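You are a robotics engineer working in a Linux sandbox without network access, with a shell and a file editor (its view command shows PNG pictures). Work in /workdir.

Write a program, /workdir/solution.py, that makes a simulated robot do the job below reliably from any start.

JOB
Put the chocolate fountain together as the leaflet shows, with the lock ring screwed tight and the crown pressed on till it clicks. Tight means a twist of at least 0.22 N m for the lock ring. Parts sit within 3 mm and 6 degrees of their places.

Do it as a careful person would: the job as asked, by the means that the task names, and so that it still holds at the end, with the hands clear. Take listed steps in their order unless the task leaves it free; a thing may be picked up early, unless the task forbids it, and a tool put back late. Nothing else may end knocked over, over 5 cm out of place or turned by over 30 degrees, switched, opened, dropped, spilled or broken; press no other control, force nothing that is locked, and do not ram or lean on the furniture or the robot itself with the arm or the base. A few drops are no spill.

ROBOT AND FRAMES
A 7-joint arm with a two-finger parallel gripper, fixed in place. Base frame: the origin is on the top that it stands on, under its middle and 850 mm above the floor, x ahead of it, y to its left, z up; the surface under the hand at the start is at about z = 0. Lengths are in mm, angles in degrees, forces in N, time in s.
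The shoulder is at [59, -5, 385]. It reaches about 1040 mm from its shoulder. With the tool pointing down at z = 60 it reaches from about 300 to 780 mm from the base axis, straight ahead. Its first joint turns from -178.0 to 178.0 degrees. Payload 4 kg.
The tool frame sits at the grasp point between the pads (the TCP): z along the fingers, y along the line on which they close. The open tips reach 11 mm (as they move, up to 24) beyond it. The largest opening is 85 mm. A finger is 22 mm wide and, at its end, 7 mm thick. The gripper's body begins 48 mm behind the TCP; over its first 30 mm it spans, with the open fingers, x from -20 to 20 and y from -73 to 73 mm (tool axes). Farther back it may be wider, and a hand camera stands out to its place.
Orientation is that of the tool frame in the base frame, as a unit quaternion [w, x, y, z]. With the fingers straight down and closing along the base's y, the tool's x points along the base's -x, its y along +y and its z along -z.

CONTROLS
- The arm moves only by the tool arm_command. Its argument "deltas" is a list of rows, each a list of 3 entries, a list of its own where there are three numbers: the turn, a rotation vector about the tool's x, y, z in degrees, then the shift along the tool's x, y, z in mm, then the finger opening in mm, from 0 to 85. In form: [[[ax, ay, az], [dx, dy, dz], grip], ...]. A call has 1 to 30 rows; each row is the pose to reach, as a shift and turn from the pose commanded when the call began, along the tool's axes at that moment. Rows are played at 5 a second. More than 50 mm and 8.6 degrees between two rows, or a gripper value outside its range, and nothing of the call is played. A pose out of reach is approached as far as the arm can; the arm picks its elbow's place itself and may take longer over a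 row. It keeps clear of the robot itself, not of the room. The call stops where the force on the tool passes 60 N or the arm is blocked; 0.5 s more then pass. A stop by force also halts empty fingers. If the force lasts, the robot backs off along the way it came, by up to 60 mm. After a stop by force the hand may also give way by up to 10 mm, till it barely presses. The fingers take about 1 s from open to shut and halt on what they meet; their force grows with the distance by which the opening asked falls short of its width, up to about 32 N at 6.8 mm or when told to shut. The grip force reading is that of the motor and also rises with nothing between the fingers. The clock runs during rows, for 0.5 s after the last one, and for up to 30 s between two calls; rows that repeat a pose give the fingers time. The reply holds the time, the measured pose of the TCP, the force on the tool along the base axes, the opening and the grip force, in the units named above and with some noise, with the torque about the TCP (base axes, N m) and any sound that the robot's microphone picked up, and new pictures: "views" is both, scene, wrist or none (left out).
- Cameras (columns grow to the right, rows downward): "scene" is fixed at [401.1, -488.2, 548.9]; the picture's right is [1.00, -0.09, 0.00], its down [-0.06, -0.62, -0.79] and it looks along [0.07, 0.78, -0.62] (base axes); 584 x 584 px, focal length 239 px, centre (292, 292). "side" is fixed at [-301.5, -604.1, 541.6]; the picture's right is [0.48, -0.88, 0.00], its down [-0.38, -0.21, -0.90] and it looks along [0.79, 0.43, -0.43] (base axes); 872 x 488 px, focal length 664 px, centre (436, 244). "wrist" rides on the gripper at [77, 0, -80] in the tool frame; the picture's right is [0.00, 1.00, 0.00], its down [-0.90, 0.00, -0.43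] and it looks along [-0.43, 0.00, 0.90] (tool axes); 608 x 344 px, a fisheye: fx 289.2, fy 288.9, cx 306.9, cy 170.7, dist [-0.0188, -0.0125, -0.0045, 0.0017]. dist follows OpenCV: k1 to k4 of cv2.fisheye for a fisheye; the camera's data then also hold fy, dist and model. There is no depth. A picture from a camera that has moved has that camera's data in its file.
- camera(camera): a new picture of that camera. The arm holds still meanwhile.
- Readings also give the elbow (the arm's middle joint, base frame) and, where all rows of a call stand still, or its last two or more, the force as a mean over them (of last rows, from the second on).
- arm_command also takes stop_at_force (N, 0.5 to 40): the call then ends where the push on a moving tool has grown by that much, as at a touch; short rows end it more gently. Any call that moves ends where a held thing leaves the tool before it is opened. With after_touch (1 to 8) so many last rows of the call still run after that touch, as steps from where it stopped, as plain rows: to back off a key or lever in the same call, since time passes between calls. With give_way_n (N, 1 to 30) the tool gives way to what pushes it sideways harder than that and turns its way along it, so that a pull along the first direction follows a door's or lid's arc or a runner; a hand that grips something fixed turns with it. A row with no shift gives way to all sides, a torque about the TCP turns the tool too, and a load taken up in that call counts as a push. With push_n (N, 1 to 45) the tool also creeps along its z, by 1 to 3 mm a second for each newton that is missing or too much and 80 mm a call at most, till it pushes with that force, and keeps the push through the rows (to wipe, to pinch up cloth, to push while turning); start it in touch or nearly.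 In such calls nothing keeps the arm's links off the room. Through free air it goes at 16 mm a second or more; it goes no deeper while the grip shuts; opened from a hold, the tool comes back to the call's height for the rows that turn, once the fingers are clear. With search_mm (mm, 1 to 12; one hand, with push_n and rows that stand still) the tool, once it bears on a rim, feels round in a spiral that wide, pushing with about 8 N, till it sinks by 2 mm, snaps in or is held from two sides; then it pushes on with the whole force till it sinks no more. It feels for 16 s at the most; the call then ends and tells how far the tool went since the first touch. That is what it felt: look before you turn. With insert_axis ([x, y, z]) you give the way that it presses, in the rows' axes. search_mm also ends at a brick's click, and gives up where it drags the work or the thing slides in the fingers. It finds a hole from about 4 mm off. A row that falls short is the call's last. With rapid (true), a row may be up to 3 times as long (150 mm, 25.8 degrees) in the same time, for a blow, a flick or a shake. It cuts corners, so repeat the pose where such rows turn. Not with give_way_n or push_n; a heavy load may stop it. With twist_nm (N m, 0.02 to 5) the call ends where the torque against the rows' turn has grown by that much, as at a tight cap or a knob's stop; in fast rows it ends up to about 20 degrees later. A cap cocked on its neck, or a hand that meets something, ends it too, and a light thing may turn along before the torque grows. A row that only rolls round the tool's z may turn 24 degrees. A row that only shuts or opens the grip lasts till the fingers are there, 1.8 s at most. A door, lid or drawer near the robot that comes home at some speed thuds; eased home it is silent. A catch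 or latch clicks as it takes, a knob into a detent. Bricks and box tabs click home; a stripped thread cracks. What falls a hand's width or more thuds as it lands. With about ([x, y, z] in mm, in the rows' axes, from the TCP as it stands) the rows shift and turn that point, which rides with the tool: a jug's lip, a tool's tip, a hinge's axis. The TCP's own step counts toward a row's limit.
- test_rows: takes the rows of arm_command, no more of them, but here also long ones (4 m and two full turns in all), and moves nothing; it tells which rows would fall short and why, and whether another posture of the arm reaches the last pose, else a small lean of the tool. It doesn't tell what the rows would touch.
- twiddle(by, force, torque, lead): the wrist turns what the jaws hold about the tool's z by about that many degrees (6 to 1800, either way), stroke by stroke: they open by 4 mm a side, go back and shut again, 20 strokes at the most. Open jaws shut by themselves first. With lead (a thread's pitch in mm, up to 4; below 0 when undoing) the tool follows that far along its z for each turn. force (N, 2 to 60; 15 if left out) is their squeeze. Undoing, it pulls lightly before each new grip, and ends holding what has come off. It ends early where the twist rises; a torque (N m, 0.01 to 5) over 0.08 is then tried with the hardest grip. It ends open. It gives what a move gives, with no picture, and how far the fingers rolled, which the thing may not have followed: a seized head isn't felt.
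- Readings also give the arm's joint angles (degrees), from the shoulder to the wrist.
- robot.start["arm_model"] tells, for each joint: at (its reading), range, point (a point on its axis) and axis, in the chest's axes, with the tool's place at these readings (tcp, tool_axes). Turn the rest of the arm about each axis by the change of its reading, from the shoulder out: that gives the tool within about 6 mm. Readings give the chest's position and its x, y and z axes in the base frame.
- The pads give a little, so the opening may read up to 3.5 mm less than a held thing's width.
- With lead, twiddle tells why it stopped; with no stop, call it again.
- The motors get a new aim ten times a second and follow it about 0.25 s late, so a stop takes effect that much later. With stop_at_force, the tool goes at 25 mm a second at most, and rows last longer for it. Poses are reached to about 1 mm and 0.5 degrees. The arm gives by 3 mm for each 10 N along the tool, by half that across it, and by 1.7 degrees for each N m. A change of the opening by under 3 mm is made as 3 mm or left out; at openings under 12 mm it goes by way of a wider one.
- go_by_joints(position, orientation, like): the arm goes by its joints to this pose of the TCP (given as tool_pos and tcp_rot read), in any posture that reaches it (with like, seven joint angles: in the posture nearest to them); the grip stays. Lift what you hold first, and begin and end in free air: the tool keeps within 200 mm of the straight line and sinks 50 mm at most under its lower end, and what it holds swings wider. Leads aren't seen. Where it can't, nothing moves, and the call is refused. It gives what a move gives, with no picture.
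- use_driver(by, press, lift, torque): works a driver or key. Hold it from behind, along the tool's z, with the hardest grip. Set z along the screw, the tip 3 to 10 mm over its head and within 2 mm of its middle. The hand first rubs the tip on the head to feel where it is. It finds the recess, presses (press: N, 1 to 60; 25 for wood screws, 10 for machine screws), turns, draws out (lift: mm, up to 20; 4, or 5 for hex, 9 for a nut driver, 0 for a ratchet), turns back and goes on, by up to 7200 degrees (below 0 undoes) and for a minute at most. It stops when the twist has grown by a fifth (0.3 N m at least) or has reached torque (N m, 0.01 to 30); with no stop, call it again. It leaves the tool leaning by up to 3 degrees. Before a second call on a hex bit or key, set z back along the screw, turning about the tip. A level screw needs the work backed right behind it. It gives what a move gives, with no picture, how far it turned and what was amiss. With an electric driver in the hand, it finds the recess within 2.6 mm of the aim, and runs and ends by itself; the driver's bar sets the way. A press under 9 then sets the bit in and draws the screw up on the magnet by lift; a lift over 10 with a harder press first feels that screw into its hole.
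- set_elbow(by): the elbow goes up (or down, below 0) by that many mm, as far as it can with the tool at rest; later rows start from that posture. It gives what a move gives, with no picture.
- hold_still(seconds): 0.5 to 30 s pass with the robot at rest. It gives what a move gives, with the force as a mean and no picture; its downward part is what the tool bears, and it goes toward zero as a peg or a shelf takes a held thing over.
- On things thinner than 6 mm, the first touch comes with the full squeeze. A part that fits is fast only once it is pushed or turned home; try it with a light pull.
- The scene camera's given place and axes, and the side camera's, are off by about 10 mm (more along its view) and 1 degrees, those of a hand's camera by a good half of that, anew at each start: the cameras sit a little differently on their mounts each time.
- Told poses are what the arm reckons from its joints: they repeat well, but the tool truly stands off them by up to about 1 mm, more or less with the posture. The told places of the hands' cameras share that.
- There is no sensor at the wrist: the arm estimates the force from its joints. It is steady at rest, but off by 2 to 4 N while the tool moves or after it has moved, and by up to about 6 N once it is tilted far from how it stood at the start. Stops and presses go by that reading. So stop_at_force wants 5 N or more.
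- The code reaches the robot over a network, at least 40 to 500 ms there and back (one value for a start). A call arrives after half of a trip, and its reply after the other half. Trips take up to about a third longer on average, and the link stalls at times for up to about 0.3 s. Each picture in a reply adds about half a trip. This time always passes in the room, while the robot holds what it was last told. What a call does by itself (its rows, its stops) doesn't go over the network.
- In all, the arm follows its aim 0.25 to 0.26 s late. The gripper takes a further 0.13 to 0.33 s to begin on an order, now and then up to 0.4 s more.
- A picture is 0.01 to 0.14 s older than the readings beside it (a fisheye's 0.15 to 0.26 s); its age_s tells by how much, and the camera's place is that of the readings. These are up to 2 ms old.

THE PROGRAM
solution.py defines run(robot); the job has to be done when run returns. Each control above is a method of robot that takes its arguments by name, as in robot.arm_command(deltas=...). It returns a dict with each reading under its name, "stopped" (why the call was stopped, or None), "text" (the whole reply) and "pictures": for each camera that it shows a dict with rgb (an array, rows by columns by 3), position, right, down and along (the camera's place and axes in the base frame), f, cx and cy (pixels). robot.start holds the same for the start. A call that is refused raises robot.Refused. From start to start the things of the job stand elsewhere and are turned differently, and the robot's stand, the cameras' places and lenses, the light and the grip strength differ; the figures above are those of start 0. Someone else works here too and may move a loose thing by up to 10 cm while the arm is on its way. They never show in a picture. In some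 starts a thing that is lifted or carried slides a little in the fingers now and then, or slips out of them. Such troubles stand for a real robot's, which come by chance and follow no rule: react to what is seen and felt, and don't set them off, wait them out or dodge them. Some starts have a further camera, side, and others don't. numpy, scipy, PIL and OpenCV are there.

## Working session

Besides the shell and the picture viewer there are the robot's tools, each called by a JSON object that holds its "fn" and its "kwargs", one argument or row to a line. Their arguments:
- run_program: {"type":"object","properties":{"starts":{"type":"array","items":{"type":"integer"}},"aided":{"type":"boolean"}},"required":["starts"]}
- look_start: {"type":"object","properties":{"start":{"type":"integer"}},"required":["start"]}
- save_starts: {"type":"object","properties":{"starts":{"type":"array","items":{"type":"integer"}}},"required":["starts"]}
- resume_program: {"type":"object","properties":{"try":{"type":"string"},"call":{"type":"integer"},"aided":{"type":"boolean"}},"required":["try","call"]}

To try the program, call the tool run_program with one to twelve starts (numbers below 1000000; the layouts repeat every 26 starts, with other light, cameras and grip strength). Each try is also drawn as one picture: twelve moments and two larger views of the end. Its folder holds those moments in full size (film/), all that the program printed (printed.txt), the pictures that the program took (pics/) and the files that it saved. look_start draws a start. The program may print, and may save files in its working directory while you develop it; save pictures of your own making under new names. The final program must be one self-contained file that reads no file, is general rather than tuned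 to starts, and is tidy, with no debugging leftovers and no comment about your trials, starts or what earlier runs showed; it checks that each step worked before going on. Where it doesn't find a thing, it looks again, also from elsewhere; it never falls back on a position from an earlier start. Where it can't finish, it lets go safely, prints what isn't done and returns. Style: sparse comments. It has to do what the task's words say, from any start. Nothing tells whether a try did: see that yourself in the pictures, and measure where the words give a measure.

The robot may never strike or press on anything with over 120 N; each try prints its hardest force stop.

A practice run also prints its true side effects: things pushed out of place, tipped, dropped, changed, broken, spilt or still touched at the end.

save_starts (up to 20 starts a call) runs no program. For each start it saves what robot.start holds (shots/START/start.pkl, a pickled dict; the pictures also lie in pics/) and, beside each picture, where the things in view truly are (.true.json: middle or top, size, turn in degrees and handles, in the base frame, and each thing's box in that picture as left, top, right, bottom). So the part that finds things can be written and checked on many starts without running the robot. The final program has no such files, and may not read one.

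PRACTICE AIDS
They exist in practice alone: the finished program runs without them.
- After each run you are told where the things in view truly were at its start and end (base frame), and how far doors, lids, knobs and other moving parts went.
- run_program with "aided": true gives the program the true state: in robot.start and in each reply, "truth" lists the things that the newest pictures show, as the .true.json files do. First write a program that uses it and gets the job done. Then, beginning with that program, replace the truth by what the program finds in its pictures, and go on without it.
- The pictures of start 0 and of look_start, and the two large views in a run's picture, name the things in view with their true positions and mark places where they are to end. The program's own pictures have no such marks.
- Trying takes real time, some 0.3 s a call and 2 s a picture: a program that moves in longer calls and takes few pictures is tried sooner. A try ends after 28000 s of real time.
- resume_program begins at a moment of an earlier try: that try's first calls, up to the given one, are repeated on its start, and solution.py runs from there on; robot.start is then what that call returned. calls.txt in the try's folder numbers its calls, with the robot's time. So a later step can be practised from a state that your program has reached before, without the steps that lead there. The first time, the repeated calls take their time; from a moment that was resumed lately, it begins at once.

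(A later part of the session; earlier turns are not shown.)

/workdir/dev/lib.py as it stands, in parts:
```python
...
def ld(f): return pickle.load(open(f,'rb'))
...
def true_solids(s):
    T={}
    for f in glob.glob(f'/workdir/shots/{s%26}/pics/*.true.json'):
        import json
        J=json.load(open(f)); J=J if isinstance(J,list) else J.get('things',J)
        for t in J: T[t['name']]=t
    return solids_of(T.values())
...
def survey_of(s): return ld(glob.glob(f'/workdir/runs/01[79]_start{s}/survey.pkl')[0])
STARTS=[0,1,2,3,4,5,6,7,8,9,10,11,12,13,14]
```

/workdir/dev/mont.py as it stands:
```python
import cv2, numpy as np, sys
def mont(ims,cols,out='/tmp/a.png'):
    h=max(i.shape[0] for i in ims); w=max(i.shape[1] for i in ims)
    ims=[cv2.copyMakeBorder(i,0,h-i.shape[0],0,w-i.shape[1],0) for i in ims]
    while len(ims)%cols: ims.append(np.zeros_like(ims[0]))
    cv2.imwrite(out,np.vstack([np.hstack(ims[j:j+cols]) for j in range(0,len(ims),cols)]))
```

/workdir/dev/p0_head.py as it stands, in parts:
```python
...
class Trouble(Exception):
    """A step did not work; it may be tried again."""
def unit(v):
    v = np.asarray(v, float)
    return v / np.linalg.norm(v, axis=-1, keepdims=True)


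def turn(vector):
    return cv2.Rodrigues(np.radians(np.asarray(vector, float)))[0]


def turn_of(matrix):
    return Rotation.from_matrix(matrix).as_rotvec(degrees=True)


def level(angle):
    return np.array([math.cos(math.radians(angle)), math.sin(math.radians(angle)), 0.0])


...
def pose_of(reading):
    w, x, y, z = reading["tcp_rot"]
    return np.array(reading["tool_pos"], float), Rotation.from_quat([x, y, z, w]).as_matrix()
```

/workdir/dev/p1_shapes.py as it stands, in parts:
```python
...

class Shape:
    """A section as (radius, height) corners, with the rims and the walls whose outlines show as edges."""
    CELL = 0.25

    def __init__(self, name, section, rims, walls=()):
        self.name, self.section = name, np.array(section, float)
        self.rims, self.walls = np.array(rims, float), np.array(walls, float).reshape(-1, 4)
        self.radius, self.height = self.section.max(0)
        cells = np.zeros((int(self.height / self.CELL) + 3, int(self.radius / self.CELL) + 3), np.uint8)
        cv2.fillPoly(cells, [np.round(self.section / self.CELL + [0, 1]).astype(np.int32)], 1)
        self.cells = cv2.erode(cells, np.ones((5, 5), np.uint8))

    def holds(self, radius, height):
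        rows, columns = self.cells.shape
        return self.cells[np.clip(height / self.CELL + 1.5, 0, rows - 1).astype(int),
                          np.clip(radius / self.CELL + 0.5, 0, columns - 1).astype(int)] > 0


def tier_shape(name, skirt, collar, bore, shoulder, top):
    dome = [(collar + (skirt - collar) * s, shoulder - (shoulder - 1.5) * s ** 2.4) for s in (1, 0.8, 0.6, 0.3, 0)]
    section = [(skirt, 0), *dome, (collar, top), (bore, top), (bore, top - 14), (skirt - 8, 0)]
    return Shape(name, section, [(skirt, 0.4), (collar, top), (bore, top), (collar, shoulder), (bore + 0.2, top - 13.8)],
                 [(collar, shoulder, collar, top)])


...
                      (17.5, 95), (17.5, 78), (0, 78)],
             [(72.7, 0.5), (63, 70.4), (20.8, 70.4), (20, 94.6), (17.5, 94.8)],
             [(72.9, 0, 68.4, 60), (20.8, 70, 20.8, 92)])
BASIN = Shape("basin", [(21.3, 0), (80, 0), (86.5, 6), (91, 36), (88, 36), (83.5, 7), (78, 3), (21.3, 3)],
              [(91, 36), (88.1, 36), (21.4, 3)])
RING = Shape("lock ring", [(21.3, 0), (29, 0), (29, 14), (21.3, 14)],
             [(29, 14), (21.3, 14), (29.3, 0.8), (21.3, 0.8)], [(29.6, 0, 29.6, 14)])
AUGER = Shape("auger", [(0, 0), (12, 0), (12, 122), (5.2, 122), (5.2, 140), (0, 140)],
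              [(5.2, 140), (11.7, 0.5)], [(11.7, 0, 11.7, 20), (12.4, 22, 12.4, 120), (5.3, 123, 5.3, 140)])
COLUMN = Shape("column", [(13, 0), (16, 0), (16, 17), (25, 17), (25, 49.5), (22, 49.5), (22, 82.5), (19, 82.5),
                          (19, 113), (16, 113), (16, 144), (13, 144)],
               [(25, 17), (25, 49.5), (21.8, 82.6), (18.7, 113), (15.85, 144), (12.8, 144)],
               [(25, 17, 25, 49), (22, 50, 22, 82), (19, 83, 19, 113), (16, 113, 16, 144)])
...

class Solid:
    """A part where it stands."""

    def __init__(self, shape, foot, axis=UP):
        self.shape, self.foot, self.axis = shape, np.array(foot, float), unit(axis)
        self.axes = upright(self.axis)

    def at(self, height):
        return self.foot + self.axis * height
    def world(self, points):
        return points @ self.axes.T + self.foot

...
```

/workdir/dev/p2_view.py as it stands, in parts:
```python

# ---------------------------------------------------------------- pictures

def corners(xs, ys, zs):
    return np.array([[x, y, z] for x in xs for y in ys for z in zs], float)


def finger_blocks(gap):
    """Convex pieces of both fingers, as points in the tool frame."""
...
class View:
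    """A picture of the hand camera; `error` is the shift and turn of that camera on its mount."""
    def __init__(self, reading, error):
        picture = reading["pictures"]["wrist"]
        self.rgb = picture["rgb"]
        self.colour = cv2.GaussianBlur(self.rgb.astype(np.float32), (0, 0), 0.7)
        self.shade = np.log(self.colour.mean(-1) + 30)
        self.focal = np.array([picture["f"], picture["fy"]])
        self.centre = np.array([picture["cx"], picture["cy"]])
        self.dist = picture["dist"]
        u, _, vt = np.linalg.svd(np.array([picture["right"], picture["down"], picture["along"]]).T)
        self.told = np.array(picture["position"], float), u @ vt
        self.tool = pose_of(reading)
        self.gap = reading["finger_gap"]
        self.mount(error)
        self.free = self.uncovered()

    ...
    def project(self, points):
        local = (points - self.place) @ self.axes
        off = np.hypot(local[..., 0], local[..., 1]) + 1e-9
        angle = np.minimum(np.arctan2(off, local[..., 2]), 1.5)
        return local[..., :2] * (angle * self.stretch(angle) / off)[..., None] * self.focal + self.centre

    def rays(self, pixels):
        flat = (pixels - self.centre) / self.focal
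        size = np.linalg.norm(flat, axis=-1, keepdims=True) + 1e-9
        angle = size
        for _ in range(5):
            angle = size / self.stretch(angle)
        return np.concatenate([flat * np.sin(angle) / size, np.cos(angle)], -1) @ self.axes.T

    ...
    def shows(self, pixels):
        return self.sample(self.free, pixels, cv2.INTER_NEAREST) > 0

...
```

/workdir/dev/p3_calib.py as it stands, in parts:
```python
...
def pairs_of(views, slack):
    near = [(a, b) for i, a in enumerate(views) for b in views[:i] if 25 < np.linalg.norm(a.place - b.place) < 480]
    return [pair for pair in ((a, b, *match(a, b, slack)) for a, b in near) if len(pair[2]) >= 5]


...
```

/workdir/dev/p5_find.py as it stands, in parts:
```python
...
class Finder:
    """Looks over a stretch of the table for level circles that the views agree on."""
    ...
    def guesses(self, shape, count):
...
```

```bash
cd /workdir; python3 - <<'E'
s=open('/workdir/dev/p1_shapes.py').read()
a=s.index('class Shape'); b=s.index('class Solid')
s=s[:a]+'''class Shape:
    """A section as (radius, height) corners, with the rims and walls whose outlines show as edges.

    The part is searched for by its `marks`, with its foot at the heights `stands_at`.
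    """
    CELL = 0.25

    def __init__(self, name, section, rims, walls=(), marks=None, stands_at=(1,)):
        self.name, self.section, self.stands_at = name, np.array(section, float), stands_at
        self.rims, self.walls, self.marks = rims, walls, marks or rims
        self.radius, self.height = self.section.max(0)
        cells = np.zeros((int(self.height / self.CELL) + 3, int(self.radius / self.CELL) + 3), np.uint8)
        cv2.fillPoly(cells, [np.round(self.section / self.CELL + [0, 1]).astype(np.int32)], 1)
        self.cells = cv2.erode(cells, np.ones((5, 5), np.uint8))

    def holds(self, radius, height):
        rows, columns = self.cells.shape
        return self.cells[np.clip(height / self.CELL + 1.5, 0, rows - 1).astype(int),
                          np.clip(radius / self.CELL + 0.5, 0, columns - 1).astype(int)] > 0


def tier_shape(name, skirt, collar, bore, shoulder, top):
    dome = [(collar + (skirt - collar) * s, shoulder - (shoulder - 1.5) * s ** 2.4) for s in (1, 0.8, 0.6, 0.3, 0)]
    section = [(skirt, 0), *dome, (collar, top), (bore, top), (bore, top - 14), (skirt - 8, 0)]
    rims = [(skirt, 0.4), (collar, top), (bore, top), (bore + 0.2, top - 13.8), (collar, shoulder)]
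    return Shape(name, section, rims, [(collar, shoulder, collar, top)], rims[:4])


BASE = Shape("base", [(0, 0), (73, 0), (68.4, 60), (66.3, 67), (63, 70), (20.8, 70), (20.8, 90), (20, 95),
                      (17.5, 95), (17.5, 78), (0, 78)],
             [(63, 70.4), (20.8, 70.4), (20.1, 94.6), (17.5, 94.8)],
             [(72.7, 0, 68.2, 60), (20.8, 70, 20.8, 92)], stands_at=(0,))
BASIN = Shape("basin", [(21.3, 0), (80, 0), (86.5, 6), (91, 36), (88, 36), (83.5, 7), (78, 3), (21.3, 3)],
              [(91, 36), (88.1, 36), (21.4, 3)], stands_at=(0,))
RING = Shape("lock ring", [(21.3, 0), (29, 0), (29, 14), (21.3, 14)],
             [(29, 14), (21.3, 14), (29.3, 0.8), (21.3, 0.8)], [(29.6, 0, 29.6, 14)])
AUGER = Shape("auger", [(0, 0), (12, 0), (12, 122), (5.2, 122), (5.2, 140), (0, 140)],
              [(5.2, 140), (11.7, 0.5)], [(11.7, 0, 11.7, 20), (12.4, 22, 12.4, 120), (5.3, 123, 5.3, 140)],
              [(5.2, 140), (5.2, 140), (12, 120), (12, 82), (12, 0)], stands_at=(8,))
COLUMN = Shape("column", [(13, 0), (16, 0), (16, 17), (25, 17), (25, 49.5), (22, 49.5), (22, 82.5), (19, 82.5),
                          (19, 113), (16, 113), (16, 144), (13, 144)],
               [(25, 17), (25, 49.5), (21.8, 82.6), (18.7, 113), (15.85, 144), (12.8, 144)],
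               [(25, 17, 25, 49), (22, 50, 22, 82), (19, 83, 19, 113), (16, 113, 16, 144)],
               [(15.85, 144), (12.8, 144), (12.8, 144), (25, 17), (22, 82)], stands_at=(0, 8))
LARGE = tier_shape("large tier", 62, 25.85, 22.2, 21.2, 32)
MEDIUM = tier_shape("medium tier", 50, 22.8, 19.2, 18.1, 29)
SMALL = tier_shape("small tier", 38, 19.85, 16.2, 16.5, 27)
CROWN = Shape("crown", [(17, 0), (20, 0), (20, 12), (24, 20), (20.8, 20), (13.4, 12.6), (17, 11)],
              [(24, 20), (20.8, 20), (13.4, 12.6)])


'''+s[b:]
open('/workdir/dev/p1_shapes.py','w').write(s)
E
cat > /tmp/t.py <<'E'
exec(open('/workdir/dev/lib.py').read())
cal=ld('/tmp/cal.pkl')
def judge(views,g):
    near=sorted(views,key=lambda v:np.linalg.norm(v.place-g.foot))
    near=[v for v in near if v.shows(v.project(g.world(corners((-8,8),(-8,8),(g.shape.height,))))).any()][:4]
    fs=sorted(((fit([v],g,span=3,rise=1),v) for v in near),key=lambda p:-p[0].support*min(1,p[0].count/25))
    W=[v for f,v in fs[:2]]
    if not W: return Fit(g,0,0)
    return fit(W,g,span=3,rise=1)
for s in STARTS:
    S=survey_of(s); V=[View(r,cal[s]) for r in S['views']]; T=true_solids(s); t=time.time()
    F=Finder(V,(-120,-480),(1100,480)); row=[]; taken=[]
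    for sh in (BASIN,BASE,LARGE,COLUMN,MEDIUM,SMALL,RING,CROWN,AUGER):
        g=[x for x in F.guesses(sh,20) if all(np.linalg.norm((x[1].foot-o.foot)[:2])>o.shape.radius+sh.radius-8 for o in taken)][:5]
        d=[np.linalg.norm((c.foot-T[sh].foot)[:2]) for _,c in g]; J=[judge(V,c).support for _,c in g]
        hit=[k for k in range(len(g)) if d[k]<8]; other=[k for k in range(len(g)) if d[k]>=8]
        o=max(other,key=lambda k:g[k][0]+J[k])
        row.append(f'{sh.name[:4]} '+(f'{g[hit[0]][0]*100:2.0f}+{J[hit[0]]*100:2.0f}' if hit else 'miss!')+f'/{g[o][0]*100:2.0f}+{J[o]*100:2.0f}')
        taken.append(T[sh])
    print(f'{s:2}','|'.join(row),round(time.time()-t))
E
python3 /tmp/t.py
```

```text
 0 basi 60+71/17+29|base 69+76/26+26|larg 64+79/34+42|colu 48+58/32+34|medi 52+70/32+47|smal 46+64/32+46|lock 45+57/39+46|crow 48+72/17+29|auge 43+82/25+35 5
 1 basi 55+59/18+22|base 68+68/27+22|larg 63+68/34+36|colu 47+54/29+17|medi 52+66/27+37|smal 54+60/27+35|lock 40+43/28+43|crow 39+59/18+32|auge 40+76/19+35 5
 2 basi 51+72/24+26|base 67+69/23+31|larg 63+79/44+36|colu 48+55/23+33|medi 57+71/34+38|smal 48+59/38+38|lock 71+82/37+43|crow 45+68/18+42|auge 38+76/16+36 5
 3 basi 58+71/20+23|base 67+73/24+28|larg 60+72/40+38|colu 53+56/26+27|medi 66+79/38+38|smal 55+61/34+35|lock 50+61/41+45|crow 49+73/18+45|auge 35+73/18+41 5
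 4 basi 55+73/17+26|base 71+78/25+31|larg 66+84/39+40|colu 50+65/26+36|medi 64+82/34+40|smal 57+66/29+42|lock 38+58/37+48|crow 50+75/16+41|auge 41+76/25+38 5
 5 basi 54+68/19+24|base 71+72/18+32|larg 66+78/40+38|colu 48+61/25+43|medi 53+68/40+43|smal 61+73/35+38|lock 42+57/38+47|crow 59+77/16+37|auge 36+79/22+27 5
 6 basi 56+67/17+28|base 70+72/32+27|larg 63+77/39+41|colu 49+58/38+42|medi 58+73/35+35|smal 60+65/32+43|lock 40+52/32+52|crow 48+73/16+31|auge 43+78/27+31 5
 7 basi 63+75/17+22|base 70+75/34+31|larg 66+82/40+43|colu 47+44/46+47|medi 61+74/39+46|smal 52+68/32+43|lock 43+57/35+48|crow 51+75/19+35|auge 44+79/26+31 5
 8 basi 57+63/18+25|base 68+71/28+28|larg 60+75/35+36|colu 46+54/31+32|medi 55+66/34+39|smal 59+66/28+39|lock 40+47/29+40|crow 42+59/18+36|auge 44+79/30+44 6
 9 basi 55+57/18+29|base 70+64/24+27|larg 60+70/42+30|colu 45+50/30+27|medi 59+74/37+38|smal 46+54/41+34|lock 67+77/40+45|crow 43+56/16+36|auge 39+77/23+30 6
10 basi 61+74/17+27|base 68+74/27+26|larg 63+82/38+46|colu 50+61/25+48|medi 60+76/35+39|smal 49+71/36+38|lock 37+54/35+46|crow 59+78/18+26|auge 42+77/18+38 6
11 basi 57+60/20+24|base 69+67/25+30|larg 60+72/37+33|colu 44+52/33+32|medi 61+75/34+34|smal 59+68/28+44|lock 41+61/35+38|crow 54+64/16+32|auge 39+76/24+29 6
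12 basi 55+71/24+23|base 71+73/23+25|larg 66+74/41+38|colu 50+61/25+30|medi 65+80/44+41|smal 50+63/42+43|lock 66+78/37+45|crow 54+75/19+44|auge 42+76/19+26 6
13 basi 45+67/21+28|base 67+72/24+30|larg 60+77/39+40|colu 48+60/22+34|medi 57+73/37+36|smal 62+80/33+38|lock 51+65/35+45|crow 57+69/18+53|auge 33+69/24+41 5
14 basi 60+68/16+27|base 71+76/23+29|larg 64+77/36+39|colu 49+59/31+29|medi 56+72/37+41|smal 62+77/33+51|lock 53+67/33+48|crow 49+72/18+39|auge 42+82/27+30 5
```

```bash
cd /workdir; sed -i 's/\[(29, 14), (21.3, 14), (29.3, 0.8), (21.3, 0.8)\], \[(29.6, 0, 29.6, 14)\])/[(29, 14), (21.3, 14), (29.3, 0.8), (21.3, 0.8)], [(29.6, 0, 29.6, 14)], [(29, 14), (21.3, 14)])/' dev/p1_shapes.py
sed -i 's/for sh in (BASIN,BASE,LARGE,COLUMN,MEDIUM,SMALL,RING,CROWN,AUGER)/for sh in (BASIN,BASE,LARGE,MEDIUM,SMALL,CROWN,AUGER,COLUMN,RING)/; s/        taken.append(T\[sh\])/        taken.append(T[sh]); row[-1]+=str(g[o][1].foot.round()) if sh in (RING,COLUMN) else ""/; s/join(row)/join(row[4:])/' /tmp/t.py; python3 /tmp/t.py
```

```text
 0 smal 46+64/32+46|crow 48+72/34+39|auge 43+82/25+35|colu 48+58/22+39[-120. -327.    8.]|lock 53+57/20+29[ 104. -224.    1.] 5
 1 smal 54+60/27+35|crow 39+59/31+34|auge 40+76/19+35|colu 47+54/29+17[  33. -220.    0.]|lock 44+43/17+32[597.  44.   1.] 5
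 2 smal 48+59/38+38|crow 45+68/51+47|auge 38+76/16+36|colu 48+55/23+26[218. 201.   0.]|lock 70+82/22+30[944.  80.   1.] 6
 3 smal 55+61/34+35|crow 49+73/38+38|auge 35+73/33+47|colu 53+56/23+18[106. 267.   0.]|lock 59+61/19+34[477. -99.   1.] 5
 4 smal 57+66/29+42|crow 50+75/30+41|auge 41+76/25+38|colu 50+65/20+36[ 105. -228.    0.]|lock 44+58/20+34[ 106. -225.    1.] 5
 5 smal 61+73/35+38|crow 59+77/33+36|auge 36+79/22+27|colu 48+61/20+25[ -88. -292.    8.]|lock 48+57/16+35[324.  38.   1.] 5
 6 smal 60+65/32+43|crow 48+73/32+34|auge 43+78/27+31|colu 49+58/24+32[  12. -213.    8.]|lock 44+52/23+30[ 104. -230.    1.] 5
 7 smal 52+68/32+43|crow 51+75/29+40|auge 44+79/26+31|colu 47+44/23+29[  10. -214.    8.]|lock 49+57/19+33[ 105. -160.    1.] 5
 8 smal 59+66/28+39|crow 42+59/26+28|auge 44+79/30+44|colu 46+54/25+37[-120. -322.    0.]|lock 44+47/20+29[ -45. -315.    1.] 5
 9 smal 46+54/41+34|crow 43+56/55+45|auge 39+77/23+30|colu 45+50/26+28[  12. -213.    8.]|lock 68+76/17+36[357.   3.   1.] 5
10 smal 49+71/36+38|crow 59+78/30+47|auge 42+77/18+45|colu 50+61/20+33[674.  21.   0.]|lock 43+54/16+33[  22. -270.    1.] 5
11 smal 59+68/28+44|crow 54+64/35+39|auge 39+76/28+26|colu 44+52/33+32[682.   9.   0.]|lock 46+61/21+28[ 104. -226.    1.] 5
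12 smal 50+63/42+43|crow 54+75/56+53|auge 42+76/20+34|colu 50+61/18+19[324.  54.   8.]|lock 66+78/21+33[944.  36.   1.] 5
13 smal 62+80/33+38|crow 57+69/44+48|auge 33+69/24+41|colu 48+60/21+23[339.  33.   8.]|lock 56+65/21+34[944. 176.   1.] 5
14 smal 62+77/33+51|crow 49+72/40+39|auge 42+82/27+30|colu 49+59/23+29[  12. -216.    8.]|lock 58+67/20+33[556.  48.   1.] 5
```

```bash
cd /workdir; cat >> dev/p3_calib.py <<'E'


def standing_points(views):
    """Points above the table that several views agree on."""
    points = [np.zeros((0, 3))]
    for a, b, pixels_a, pixels_b in pairs_of(views, 2):
        rays_a, rays_b, line = a.rays(pixels_a), b.rays(pixels_b), b.place - a.place
        cosine = (rays_a * rays_b).sum(1)
        depth = (rays_a @ line - cosine * (rays_b @ line)) / np.maximum(1 - cosine ** 2, 1e-6)
        points.append((a.place + rays_a * depth[:, None])[(cosine < 0.985) & (depth > 100)])
    points = np.vstack(points)
    points = points[(points[:, 2] > 12) & (points[:, 2] < 340)]
    return points[(np.linalg.norm(points[:, None] - points, axis=-1) < 30).sum(1) >= 4]
E
cat > /tmp/t.py <<'E'
exec(open('/workdir/dev/lib.py').read())
cal=ld('/tmp/cal.pkl'); ims=[]
import json
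for s in (0,2,3,7,12,13,14,9):
    S=survey_of(s); V=[View(r,cal[s]) for r in S['views']]; T=true_solids(s)
    P=standing_points(V); im=np.full((330,440,3),30,np.uint8)
    def px(p): return (int((p[0]+200)/3),int((500-p[1])/3))
    for t in T.values(): cv2.circle(im,px(t.foot),int(t.shape.radius/3),(200,200,200))
    cv2.circle(im,px((60,0)),15,(0,0,255))
    L=[t for r in S['views'] for t in r['truth'] if t['name']=='fountain leaflet'][0]
    c=np.array(L['centre']); B=corners((-210,210),(-96,96),(0,))[[0,1,3,2]]@turn(UP*L['yaw']).T+c
    cv2.polylines(im,[np.array([px(b) for b in B])],True,(0,255,0))
    col=cv2.applyColorMap((P[:,2]/340*255).astype(np.uint8)[None],cv2.COLORMAP_JET)[0]
    for p,k in zip(P,col): cv2.circle(im,px(p),1,k.tolist(),-1)
    cv2.putText(im,f'{s} {len(P)}',(5,15),0,.5,(255,255,255)); ims.append(im)
    Q=(P-c)@turn(UP*L['yaw']); Q=Q[(abs(Q[:,0])<215)&(abs(Q[:,1])<100)]; print(s,len(Q),np.polyfit(Q[:,2]+133,Q[:,1],1),Q.min(0),Q.max(0),{k:v['position'] for k,v in S['start']['pictures'].items() if k!='wrist'})
mont(ims,4)
S=survey_of(12); mont([cv2.resize(v['pictures']['wrist']['rgb'][...,::-1],None,fx=.8,fy=.8) for v in S['views']],4,'/tmp/b.png')
E
python3 /tmp/t.py
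```

```text
0 341 [  0.57 -98.54] [-209.98  -97.63 -120.95] [211.1   58.34 150.06] {'scene': array([ 401.1, -488.2,  548.9]), 'side': array([-301.5, -604.1,  541.6])}
2 351 [   0.57 -100.09] [-197.56  -91.1  -118.96] [211.97  51.96 137.02] {'scene': array([ 401.4, -489. ,  708. ]), 'side': array([1349.7,  495.1,  488.9])}
3 303 [  0.57 -97.94] [-211.89  -88.78 -118.54] [197.06  65.54 141.09] {'scene': array([  60.2, -491.2,  711.5]), 'side': array([1402.4,  522.7,  393.3])}
7 307 [  0.57 -98.  ] [-196.62  -94.79 -118.68] [198.93  55.73 135.68] {'scene': array([ 224.7, -490.3,  547.7]), 'side': array([1178.2, -719. ,  486.2])}
12 483 [  0.58 -98.97] [-198.43  -91.74 -117.43] [198.93  53.41 129.22] {'scene': array([  57.7, -491.4,  708.5]), 'side': array([-320.8,  834.9,  574.2])}
13 280 [  0.58 -98.95] [-211.15  -97.15 -120.27] [156.89  57.65 130.45] {'scene': array([402.9, 491.6, 706.6]), 'side': array([-19. , 783.1, 521.2])}
14 318 [  0.57 -98.6 ] [-195.89  -89.44 -118.29] [186.99  52.71 129.26] {'scene': array([ 401. , -490.1,  546.9]), 'side': array([1167.4, -688.2,  491.1])}
9 315 [   0.59 -101.34] [-195.46  -92.31 -116.8 ] [191.34  95.29 130.82] {'scene': array([ 401.3, -639.1,  708.3]), 'side': array([1128.8, -713. ,  493.7])}
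```

View /tmp/a.png

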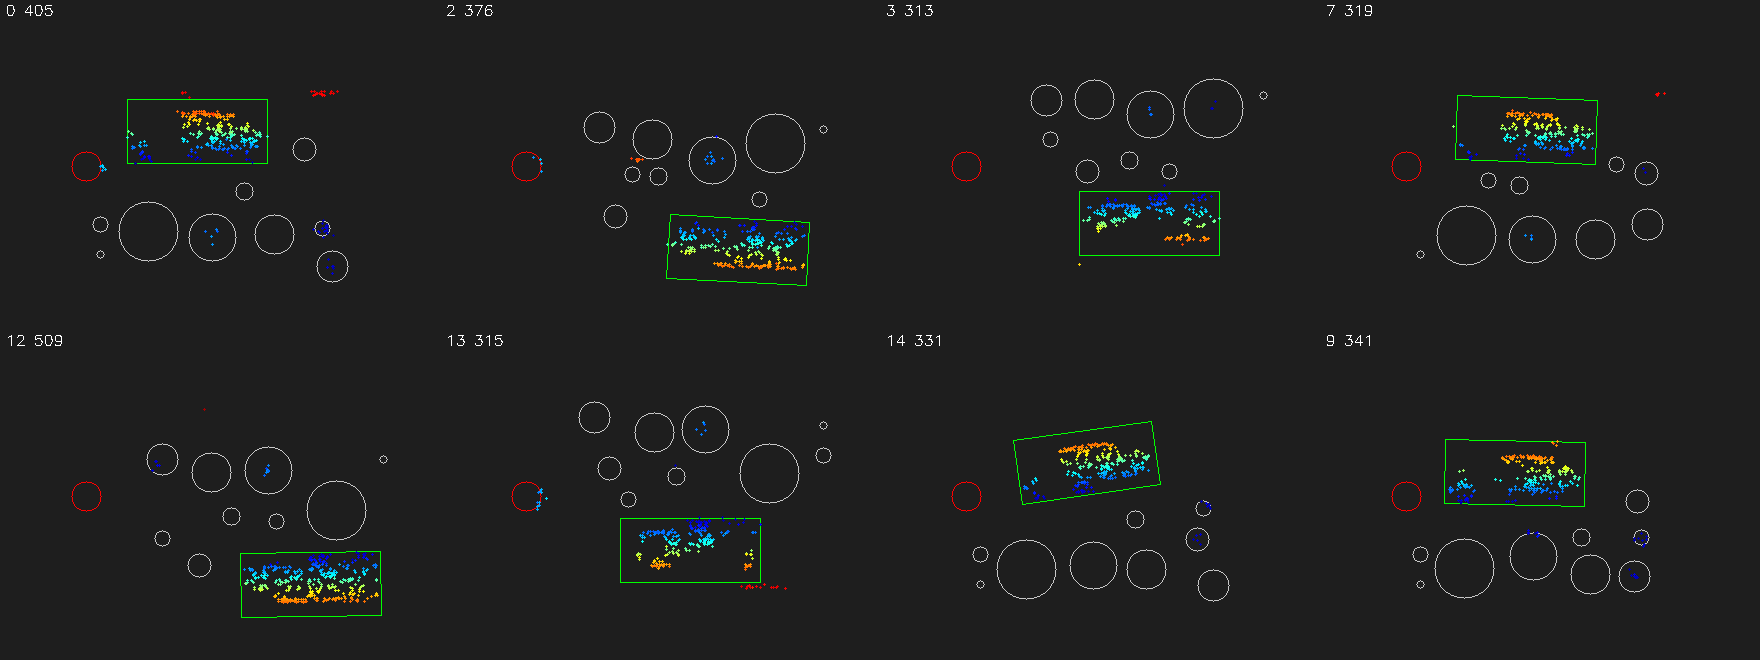

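View /tmp/b.png

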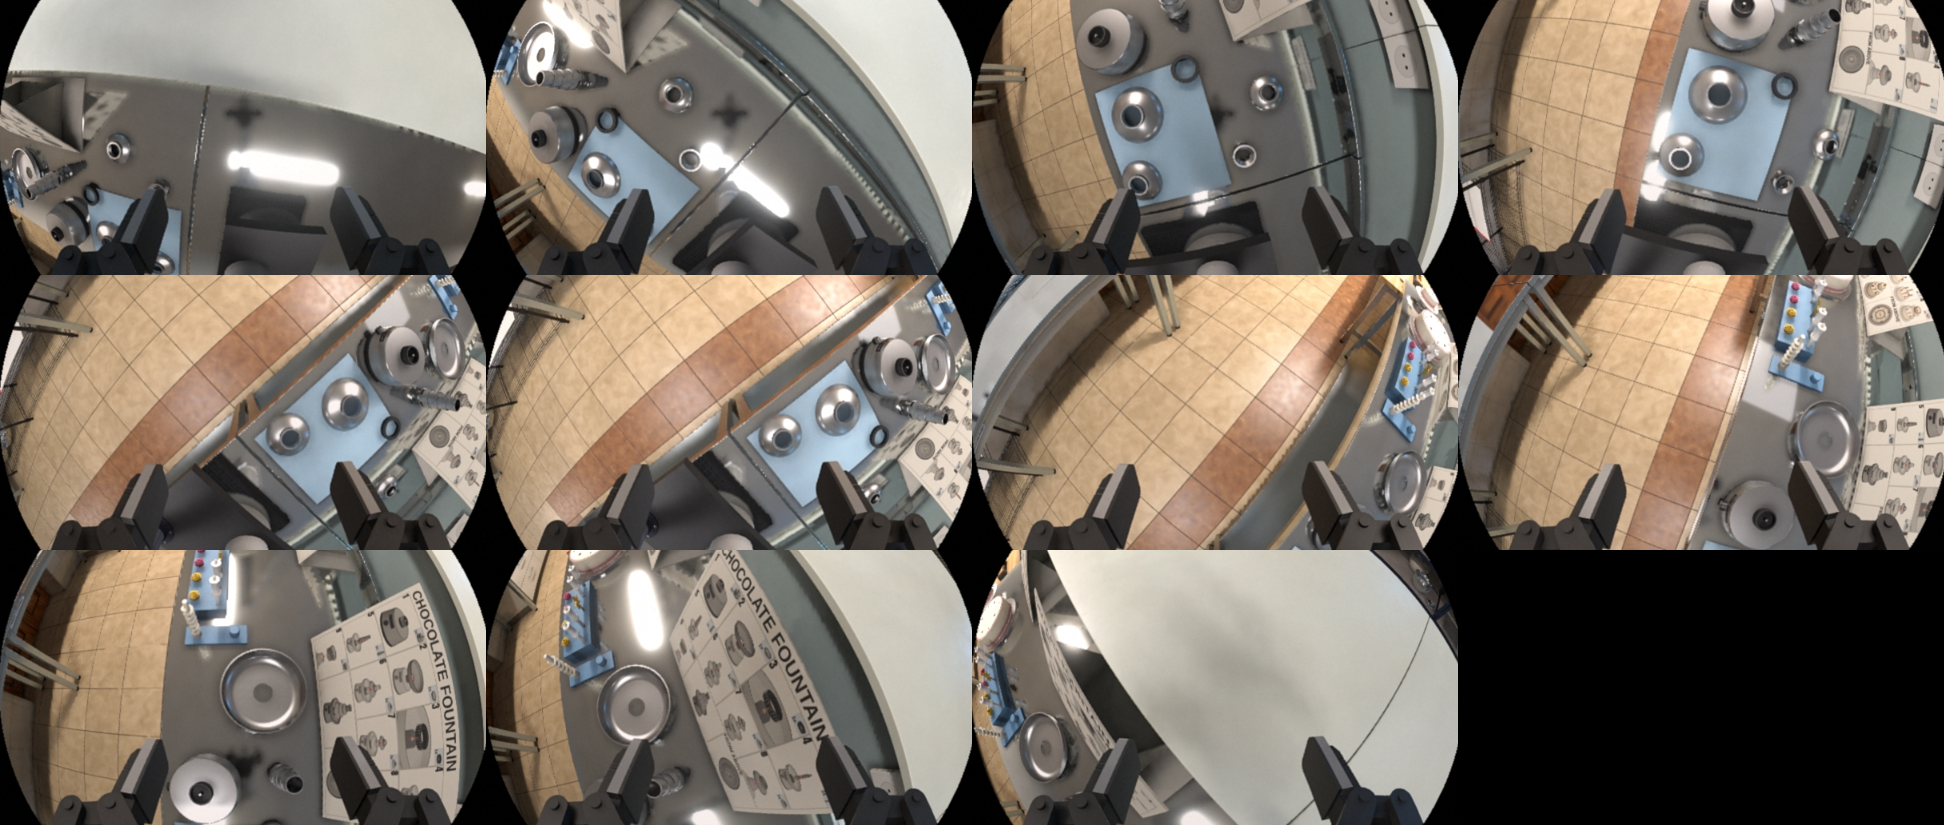

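```bash
cd /workdir; cat > /tmp/t.py <<'E'
exec(open('/workdir/dev/lib.py').read())
for s in range(26):
    S=ld(f'/workdir/shots/{s}/start.pkl'); print(s,S['chest position'],S['tool_pos'],S['arm_model']['point'][0],S['arm_model']['range'][3],S['joint angles'],S['finger_gap'])
E
python3 /tmp/t.py | cut -c1-170; cat dev/ex8.py | head -70
```

```text
0 [0.0, 0.0, 384.8] [481.6, 163.6, 373.5] [60.0, 0.0, -128.3] [2.0, 145.0] [-8.9, 28.2, -47.2, 85.1, 21.1, 75.8, 139.9] 85.2
1 [0.0, -0.0, 384.8] [228.8, -405.1, 277.8] [60.0, 0.0, -128.3] [2.0, 145.0] [-63.9, 25.2, 5.2, 99.3, -2.7, 55.6, -109.8] 85.3
2 [0.0, 0.1, 384.7] [461.1, 287.0, 346.2] [60.0, 0.0, -128.3] [2.0, 145.0] [24.7, 28.9, -17.2, 80.7, 8.7, 71.6, 137.3] 85.3
3 [0.0, 0.2, 384.6] [480.1, 210.2, 336.0] [60.0, 0.0, -128.3] [2.0, 145.0] [3.2, 29.9, -36.8, 86.3, 18.6, 70.0, 137.2] 85.2
4 [-0.1, 0.1, 384.8] [467.1, -48.0, 344.9] [60.0, 0.0, -128.3] [2.0, 145.0] [30.2, 21.9, 51.6, 98.9, -18.4, 68.2, -153.7] 85.1
5 [0.1, -0.1, 384.7] [228.3, -493.3, 277.4] [60.0, 0.0, -128.3] [2.0, 145.0] [-68.3, 34.9, 4.9, 82.2, -3.1, 63.1, -106.2] 85.1
6 [-0.1, 0.0, 384.8] [488.8, 235.4, 338.0] [60.0, 0.0, -128.3] [2.0, 145.0] [8.9, 31.3, -32.4, 82.1, 17.1, 71.4, 137.1] 85.3
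7 [0.0, -0.1, 384.8] [475.0, -264.0, 346.3] [60.0, 0.0, -128.3] [2.0, 145.0] [-16.8, 28.5, 25.3, 82.1, -12.3, 72.1, -136.7] 85.1
8 [0.0, 0.1, 384.7] [513.2, -178.6, 326.8] [60.0, 0.0, -128.3] [2.0, 145.0] [3.5, 31.3, 40.7, 85.7, -21.1, 70.8, -139.9] 85.1
9 [-0.1, -0.0, 384.9] [386.8, -253.7, 323.1] [60.0, 0.0, -128.3] [2.0, 145.0] [-25.7, 19.1, 16.4, 99.9, -6.0, 61.7, -135.9] 85.1
10 [0.0, 0.0, 384.7] [520.5, -78.2, 314.1] [60.0, 0.0, -128.3] [2.0, 145.0] [23.2, 32.6, 52.5, 91.6, -27.3, 69.4, -145.1] 85.0
11 [-0.0, 0.1, 384.8] [427.0, -335.6, 303.7] [60.0, 0.0, -128.3] [2.0, 145.0] [-38.9, 30.4, 5.9, 85.0, -3.3, 64.8, -134.5] 85.2
12 [-0.1, -0.1, 384.8] [528.3, 127.8, 315.4] [60.0, 0.0, -128.3] [2.0, 145.0] [-13.7, 37.1, -49.5, 85.0, 29.0, 71.2, 140.5] 85.2
13 [-0.0, 0.1, 384.7] [539.7, -61.7, 288.7] [60.0, 0.0, -128.3] [2.0, 145.0] [19.8, 34.3, 44.0, 90.4, -25.5, 65.7, -150.2] 85.1
14 [-0.0, -0.1, 384.7] [534.4, -100.2, 272.0] [60.0, 0.0, -128.3] [2.0, 145.0] [15.1, 35.8, 44.0, 91.7, -27.0, 63.6, -144.3] 85.1
15 [0.1, 0.1, 384.7] [513.2, 30.2, 361.4] [60.0, 0.0, -128.3] [2.0, 145.0] [-36.9, 42.2, -76.2, 85.9, 41.1, 83.8, 139.9] 85.3
16 [-0.0, -0.0, 384.7] [526.1, -136.3, 362.4] [60.0, 0.0, -128.3] [2.0, 145.0] [11.7, 30.4, 46.4, 82.0, -22.1, 76.9, -144.3] 85.2
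17 [-0.1, -0.1, 384.8] [482.2, -249.9, 317.5] [60.0, 0.0, -128.3] [2.0, 145.0] [-14.2, 30.0, 26.4, 85.6, -14.1, 67.7, -137.1] 85.1
18 [-0.1, 0.0, 385.1] [562.8, -42.0, 313.1] [60.0, 0.0, -128.3] [2.0, 145.0] [23.6, 36.7, 49.3, 83.6, -28.3, 72.6, -151.5] 85.1
19 [0.1, -0.1, 384.8] [543.5, 17.8, 327.5] [60.0, 0.0, -128.3] [2.0, 145.0] [-29.0, 37.8, -54.2, 84.1, 31.1, 73.9, 152.0] 85.1
20 [-0.0, -0.0, 384.8] [538.6, -84.7, 337.6] [60.0, 0.0, -128.3] [2.0, 145.0] [21.0, 33.5, 52.0, 85.0, -26.8, 74.7, -146.5] 85.1
21 [0.0, -0.1, 384.8] [288.2, -343.1, 328.1] [60.0, 0.0, -128.3] [2.0, 145.0] [-52.8, 18.4, 5.0, 99.3, -1.8, 62.3, -121.6] 85.0
22 [0.0, -0.1, 384.8] [482.0, 24.2, 350.3] [60.0, 0.0, -128.3] [2.0, 145.0] [-38.0, 32.6, -65.2, 93.2, 30.5, 74.1, 147.6] 85.1
23 [-0.1, 0.2, 384.7] [453.7, 44.3, 359.1] [60.0, 0.0, -128.3] [2.0, 145.0] [-33.6, 23.7, -56.1, 97.1, 20.8, 70.3, 152.7] 85.1
24 [0.2, -0.0, 384.7] [520.0, -158.0, 356.9] [60.0, 0.0, -128.3] [2.0, 145.0] [9.1, 30.8, 46.3, 82.5, -22.3, 76.1, -141.5] 85.1
25 [0.0, 0.0, 384.8] [465.4, -141.6, 372.5] [60.0, 0.0, -128.3] [2.0, 145.0] [15.4, 22.7, 50.2, 92.0, -18.0, 74.0, -142.3] 85.3
def run(robot):
    a=Arm(robot); K=Kin(robot.start); a.grip=0
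    for k in range(9):
        r=a.move(a.p-Z*1.5); brief(r,k); truth(robot,'crown')
        if r['contact_force'][2]>40: break
    print(r['text'])
    print(r.keys())
```

```bash
cd /workdir; cat > dev/p6_room.py <<'E'


# ---------------------------------------------------------------- reach and clearance

SHOULDER = np.array([60.0, 0.0, 384.8])
UPPER_ARM, FOREARM, HAND = 420.8, 314.3, 309.5
JOINT_LOW = np.array([-170, -122, -170, 12, -172, -115, -172])
JOINT_HIGH = np.array([170, 122, 170, 143, 172, 115, 172])
HAND_BALLS = np.array([(0, 0, -112, 45), (0, 0, -150, 48), (0, 0, -200, 48), (0, 0, -255, 50), (0, 0, -309, 55),
                       (80, 15, -92, 26), (80, -15, -92, 26), (60, 30, -145, 24), (60, -30, -145, 24),
                       (-47, 0, -95, 26)], float)


def swivel(about_z, about_y):
    return turn([0, 0, about_z]) @ turn([0, about_y, 0])


def forward(joints):
    """The tool's place and axes, and the elbow."""
    upper = swivel(joints[0], joints[1])
    fore = upper @ swivel(-joints[2], joints[3])
    axes = fore @ swivel(-joints[4], joints[5]) @ turn([0, 0, 180 - joints[6]])
    elbow = SHOULDER + upper[:, 2] * UPPER_ARM
    return elbow + fore[:, 2] * FOREARM + axes[:, 2] * HAND, axes, elbow


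def solve(place, axes, swing, bend):
    """Joint angles for a pose, with this swing of the elbow and this sign of the wrist's bend; None out of reach."""
    wrist = place - axes[:, 2] * HAND - SHOULDER
    cosine = (wrist @ wrist - UPPER_ARM ** 2 - FOREARM ** 2) / (2 * UPPER_ARM * FOREARM)
    if abs(cosine) > 1:
        return None
    fold = math.degrees(math.acos(cosine))
    lower = swivel(-swing, fold)
    x, y, z = UP * UPPER_ARM + lower[:, 2] * FOREARM
    out = wrist[:2] @ wrist[:2] - y * y
    if out < 0:
        return None
    first = math.degrees(math.atan2(wrist[1], wrist[0]) - math.atan2(y, out ** 0.5))
    second = math.degrees(math.atan2(out ** 0.5, wrist[2]) - math.atan2(x, z))
    rest = (swivel(first, second) @ lower).T @ axes
    last = np.degrees([-math.atan2(bend * rest[1, 2], bend * rest[0, 2]), bend * math.acos(np.clip(rest[2, 2], -1, 1)),
                       -math.atan2(-bend * rest[2, 1], bend * rest[2, 0])])
    return (np.array([first, second, swing, fold, *last]) + 180) % 360 - 180


def play(joints):
    """How far the joints are from their limits."""
    return -1.0 if joints is None else min((joints - JOINT_LOW).min(), (JOINT_HIGH - joints).min())


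def body_of(gap, held=None):
    """Balls, as rows of centre and radius in the tool frame, that stand for the hand and what it holds."""
    points = [(block[:, None] + block).reshape(-1, 3) / 2 for block in finger_blocks(gap)]
    if held:
        points += [held.world(np.array([level(angle) * r + UP * z for angle in range(0, 360, 20)
                                        for r, z in held.shape.section]))]
    points = np.unique(np.vstack(points).round(), axis=0)
    return np.vstack([np.column_stack([points, np.zeros(len(points))]), HAND_BALLS])


def block(*faces):
    """A convex obstacle, from faces given as (outward normal, point)."""
    normals = unit([normal for normal, _ in faces])
    return normals, (normals * [point for _, point in faces]).sum(1)


def box(low, high):
    return block(*[(-way, low) for way in np.eye(3)], *[(way, high) for way in np.eye(3)])


def leaflet_blocks(points):
    """The leaflet, a printed sheet that leans back, and the wall with its shelf behind it."""
    pick = np.random.default_rng(0)
    sheet = points[:0]
    for _ in range(300 if len(points) > 20 else 0):
        a, b, c = points[pick.choice(len(points), 3, replace=False)]
        normal = unit(np.cross(b - a, c - a) + 1e-9)
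        on_it = points[np.abs((points - a) @ normal) < 5]
        if 0.2 < abs(normal[2]) < 0.8 and len(on_it) > len(sheet):
            sheet = on_it
    if len(sheet) < 20:
        return None
    middle = sheet.mean(0)
    normal = np.linalg.svd(sheet - middle, full_matrices=False)[2][2]
    normal *= np.sign(normal[2])
    across = unit(np.cross(UP, normal))
    rising = np.cross(normal, across)
    seen = np.percentile((sheet - middle) @ across, [0.5, 99.5])
    ends = [middle + across * min(seen[0], seen[1] - 425), middle + across * max(seen[1], seen[0] + 425)]
    tops = [end + rising * (270 - end[2]) / rising[2] for end in ends]
    back = np.array([0, -np.sign(normal[1]), 0])
    wall = max(tops, key=lambda top: top @ back) + back * 10
    return [block((normal, middle), (-across, ends[0]), (across, ends[1]), (UP, tops[0])),
            block((-back, wall), (UP, UP * 320))]


class Room:
    """What the hand has to keep clear of. Until it has been seen, that is all below the hand's starting level."""

    def __init__(self, start):
        self.parts = {}
        self.blocks = [block((UP, UP * 320))]
        cameras = [picture["position"] for name, picture in start["pictures"].items() if name != "wrist"]
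        self.fixed = [box(np.subtract(place, 45), np.add(place, 45)) for place in cameras]
        self.fixed += [box((-110, -125, 0), (120, 205, 100)), box((-110, 130, 0), (-50, 190, 900))]
        self.posts = [(*SHOULDER[:2], 55, 440)]

    def furnish(self, points):
        for part in self.parts.values():
            points = points[np.linalg.norm((points - part.foot)[:, :2], axis=1) > part.shape.radius + 10]
        self.blocks = leaflet_blocks(points) or [box(point - 25, point + 25) for point in points[::3]]
        # The auger's holder is at one end of the parts; tall things of other use stand beyond it.
        holder = self.parts[AUGER].foot
        outward = np.array([np.sign(holder[0] - self.parts[BASE].foot[0]), 0, 0])
        self.blocks.append(block((-outward, holder + outward * 58), (UP, UP * 145)))
        self.posts.append((*holder[:2], 110, 30))

    def clearance(self, joints, body, skip=()):
        place, axes, elbow = forward(joints)
        wrist = place - axes[:, 2] * HAND
        centres = np.vstack([body[:, :3] @ axes.T + place, np.linspace(wrist, elbow, 5)])
        radii = np.concatenate([body[:, 3], np.full(5, 52)])
        posts = np.array(self.posts + [(*part.at(z)[:2], r, part.at(z)[2] + r * math.hypot(*part.axis[:2]))
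                                       for part in self.parts.values() if part.shape not in skip
                                       for r, z in part.shape.section])
        aside = np.linalg.norm(centres[:, None, :2] - posts[:, :2], axis=-1) - posts[:, 2]
        above = centres[:, 2:] - posts[:, 3]
        gaps = [(np.hypot(aside.clip(0), above.clip(0)) + np.maximum(aside, above).clip(None, 0)).min(1)]
        gaps += [(centres @ normals.T - offsets).max(1) for normals, offsets in self.blocks + self.fixed]
        gaps.append(centres[:, 2] + 12)
        return (np.min(gaps, 0) - radii).min()

    def posture(self, place, axes, rises, body, skip=(), near=None):
        """The best joint angles for a pose, and what they cost, if the hand can also go up from it by `rises`."""
        best = math.inf, None
        for swing in (0, 20, -20, 40, -40, 65, -65):
            for bend in (1, -1):
                joints = solve(place, axes, swing, bend)
                if play(joints) < 0:
                    continue
                way = [joints] + [solve(place + UP * rise, axes, swing, bend) for rise in rises]
                ease = min(map(play, way))
                if ease >= 0 and np.ptp(way, axis=0).max() < 70:
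                    straight = max(0, 22 - min(abs(q[5]) for q in way))
                    cost = max(0, 20 - ease) ** 2 / 10 + straight ** 2 / 5 + abs(swing) / 8 + (bend < 0) * 3
                    cost += 0 if near is None else np.abs(joints - near).max() / 15
                    best = min(best, (cost, joints), key=lambda option: option[0])
            if best[0] < abs(swing) / 8:
                break
        if best[1] is None:
            return best
        room = self.clearance(best[1], body, skip)
        return (best[0] + max(0, 25 - room) ** 2 / 8, best[1]) if room > 2 else (math.inf, None)

    def route(self, start, goal, body, skip=(), lowest=0.0):
        """Joint angles along a way that goes up, across and down, no higher than it has to."""
        ends = [forward(joints)[:2] for joints in (start, goal)]
        for straight in (True, False):
            for height in np.arange(max(lowest, min(place[2] for place, _ in ends)), 600, 20):
                rise, fall = (between(joints, place, axes, UP * max(0, height - place[2]))
                              for joints, (place, axes) in zip((start, goal), ends))
                if rise is None or fall is None:
                    continue
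                (place, axes, _), (to_place, to_axes, _) = forward(rise[-1]), forward(fall[-1])
                way = np.linspace(rise[-1], fall[-1], 3 + int(np.abs(fall[-1] - rise[-1]).max() / 4))
                if straight:
                    way = between(rise[-1], place, axes, to_place - place, turn_of(to_axes @ axes.T), fall[-1][2])
                    if way is None or np.abs(way[-1] - fall[-1]).max() > 1:
                        continue
                if all(self.clearance(joints, body, skip) > 20 for joints in way):
                    return [rise, way, fall[::-1]]
        raise Trouble("there is no clear way for the arm")


def between(joints, place, axes, shift, spin=np.zeros(3), swing=None):
    """Joint angles along a straight move from this posture; None if the arm cannot follow it."""
    swing = joints[2] if swing is None else swing
    count = 1 + int(max(np.linalg.norm(shift) / 20, np.linalg.norm(spin) / 5, abs(swing - joints[2]) / 5))
    way = [joints]
    for share in np.arange(1, count + 1) / count:
        step = solve(place + shift * share, turn(spin * share) @ axes, joints[2] + (swing - joints[2]) * share,
                     1 if joints[5] > 0 else -1)
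        if step is None or play(step) < min(0, play(joints)) - 0.1 or np.abs(step - way[-1]).max() > 22:
            return None
        way.append(step)
    return np.array(way)
E
cat > /tmp/t.py <<'E'
exec(open('/workdir/dev/lib.py').read())
rng=np.random.default_rng(0)
for _ in range(5):
    q=rng.uniform([-90,0,-60,20,-170,-110,-170],[90,60,60,130,170,110,170]); p,R,_=forward(q); print(q-solve(p,R,q[2],np.sign(q[5])))
for r in survey_of(3)['views'][:8:2]+[survey_of(3)['start']]:
    p,R=pose_of(r); q=np.array(r['joint angles']); print(q,solve(p,R,q[2],1)-q)
E
python3 /tmp/t.py
```

```text
[-0. -0.  0.  0.  0. -0.  0.]
[ 0. -0.  0. -0.  0. -0.  0.]
[ 0.  0.  0.  0.  0. -0.  0.]
[ 0. -0.  0. -0.  0. -0.  0.]
[ 0.  0. -0. -0.  0. -0. -0.]
[-78.9  -7.4   1.  118.5   0.5  53.8  -0.4] [ 0.41  0.03  0.    0.01  0.14 -0.02 -0.42]
[-46.5  -7.5 -26.2 117.9  -5.1  53.8   6.6] [ 0.24 -0.77  0.    0.68 -0.28  0.02 -0.06]
[-16.3 -11.7 -51.6 117.3 -15.   55.9  19.1] [-0.6  -2.19  0.    1.24 -2.16  0.39  1.57]
[ 15.7  24.5 -34.4  97.3  36.9  25.7 -30.8] [-0.08 -1.11 -0.    0.93 -0.61 -0.08  0.08]
[  3.2  29.9 -36.8  86.3  18.6  70.  137.2] [-0.13 -1.03 -0.    0.88 -0.58  0.02  0.14]
```

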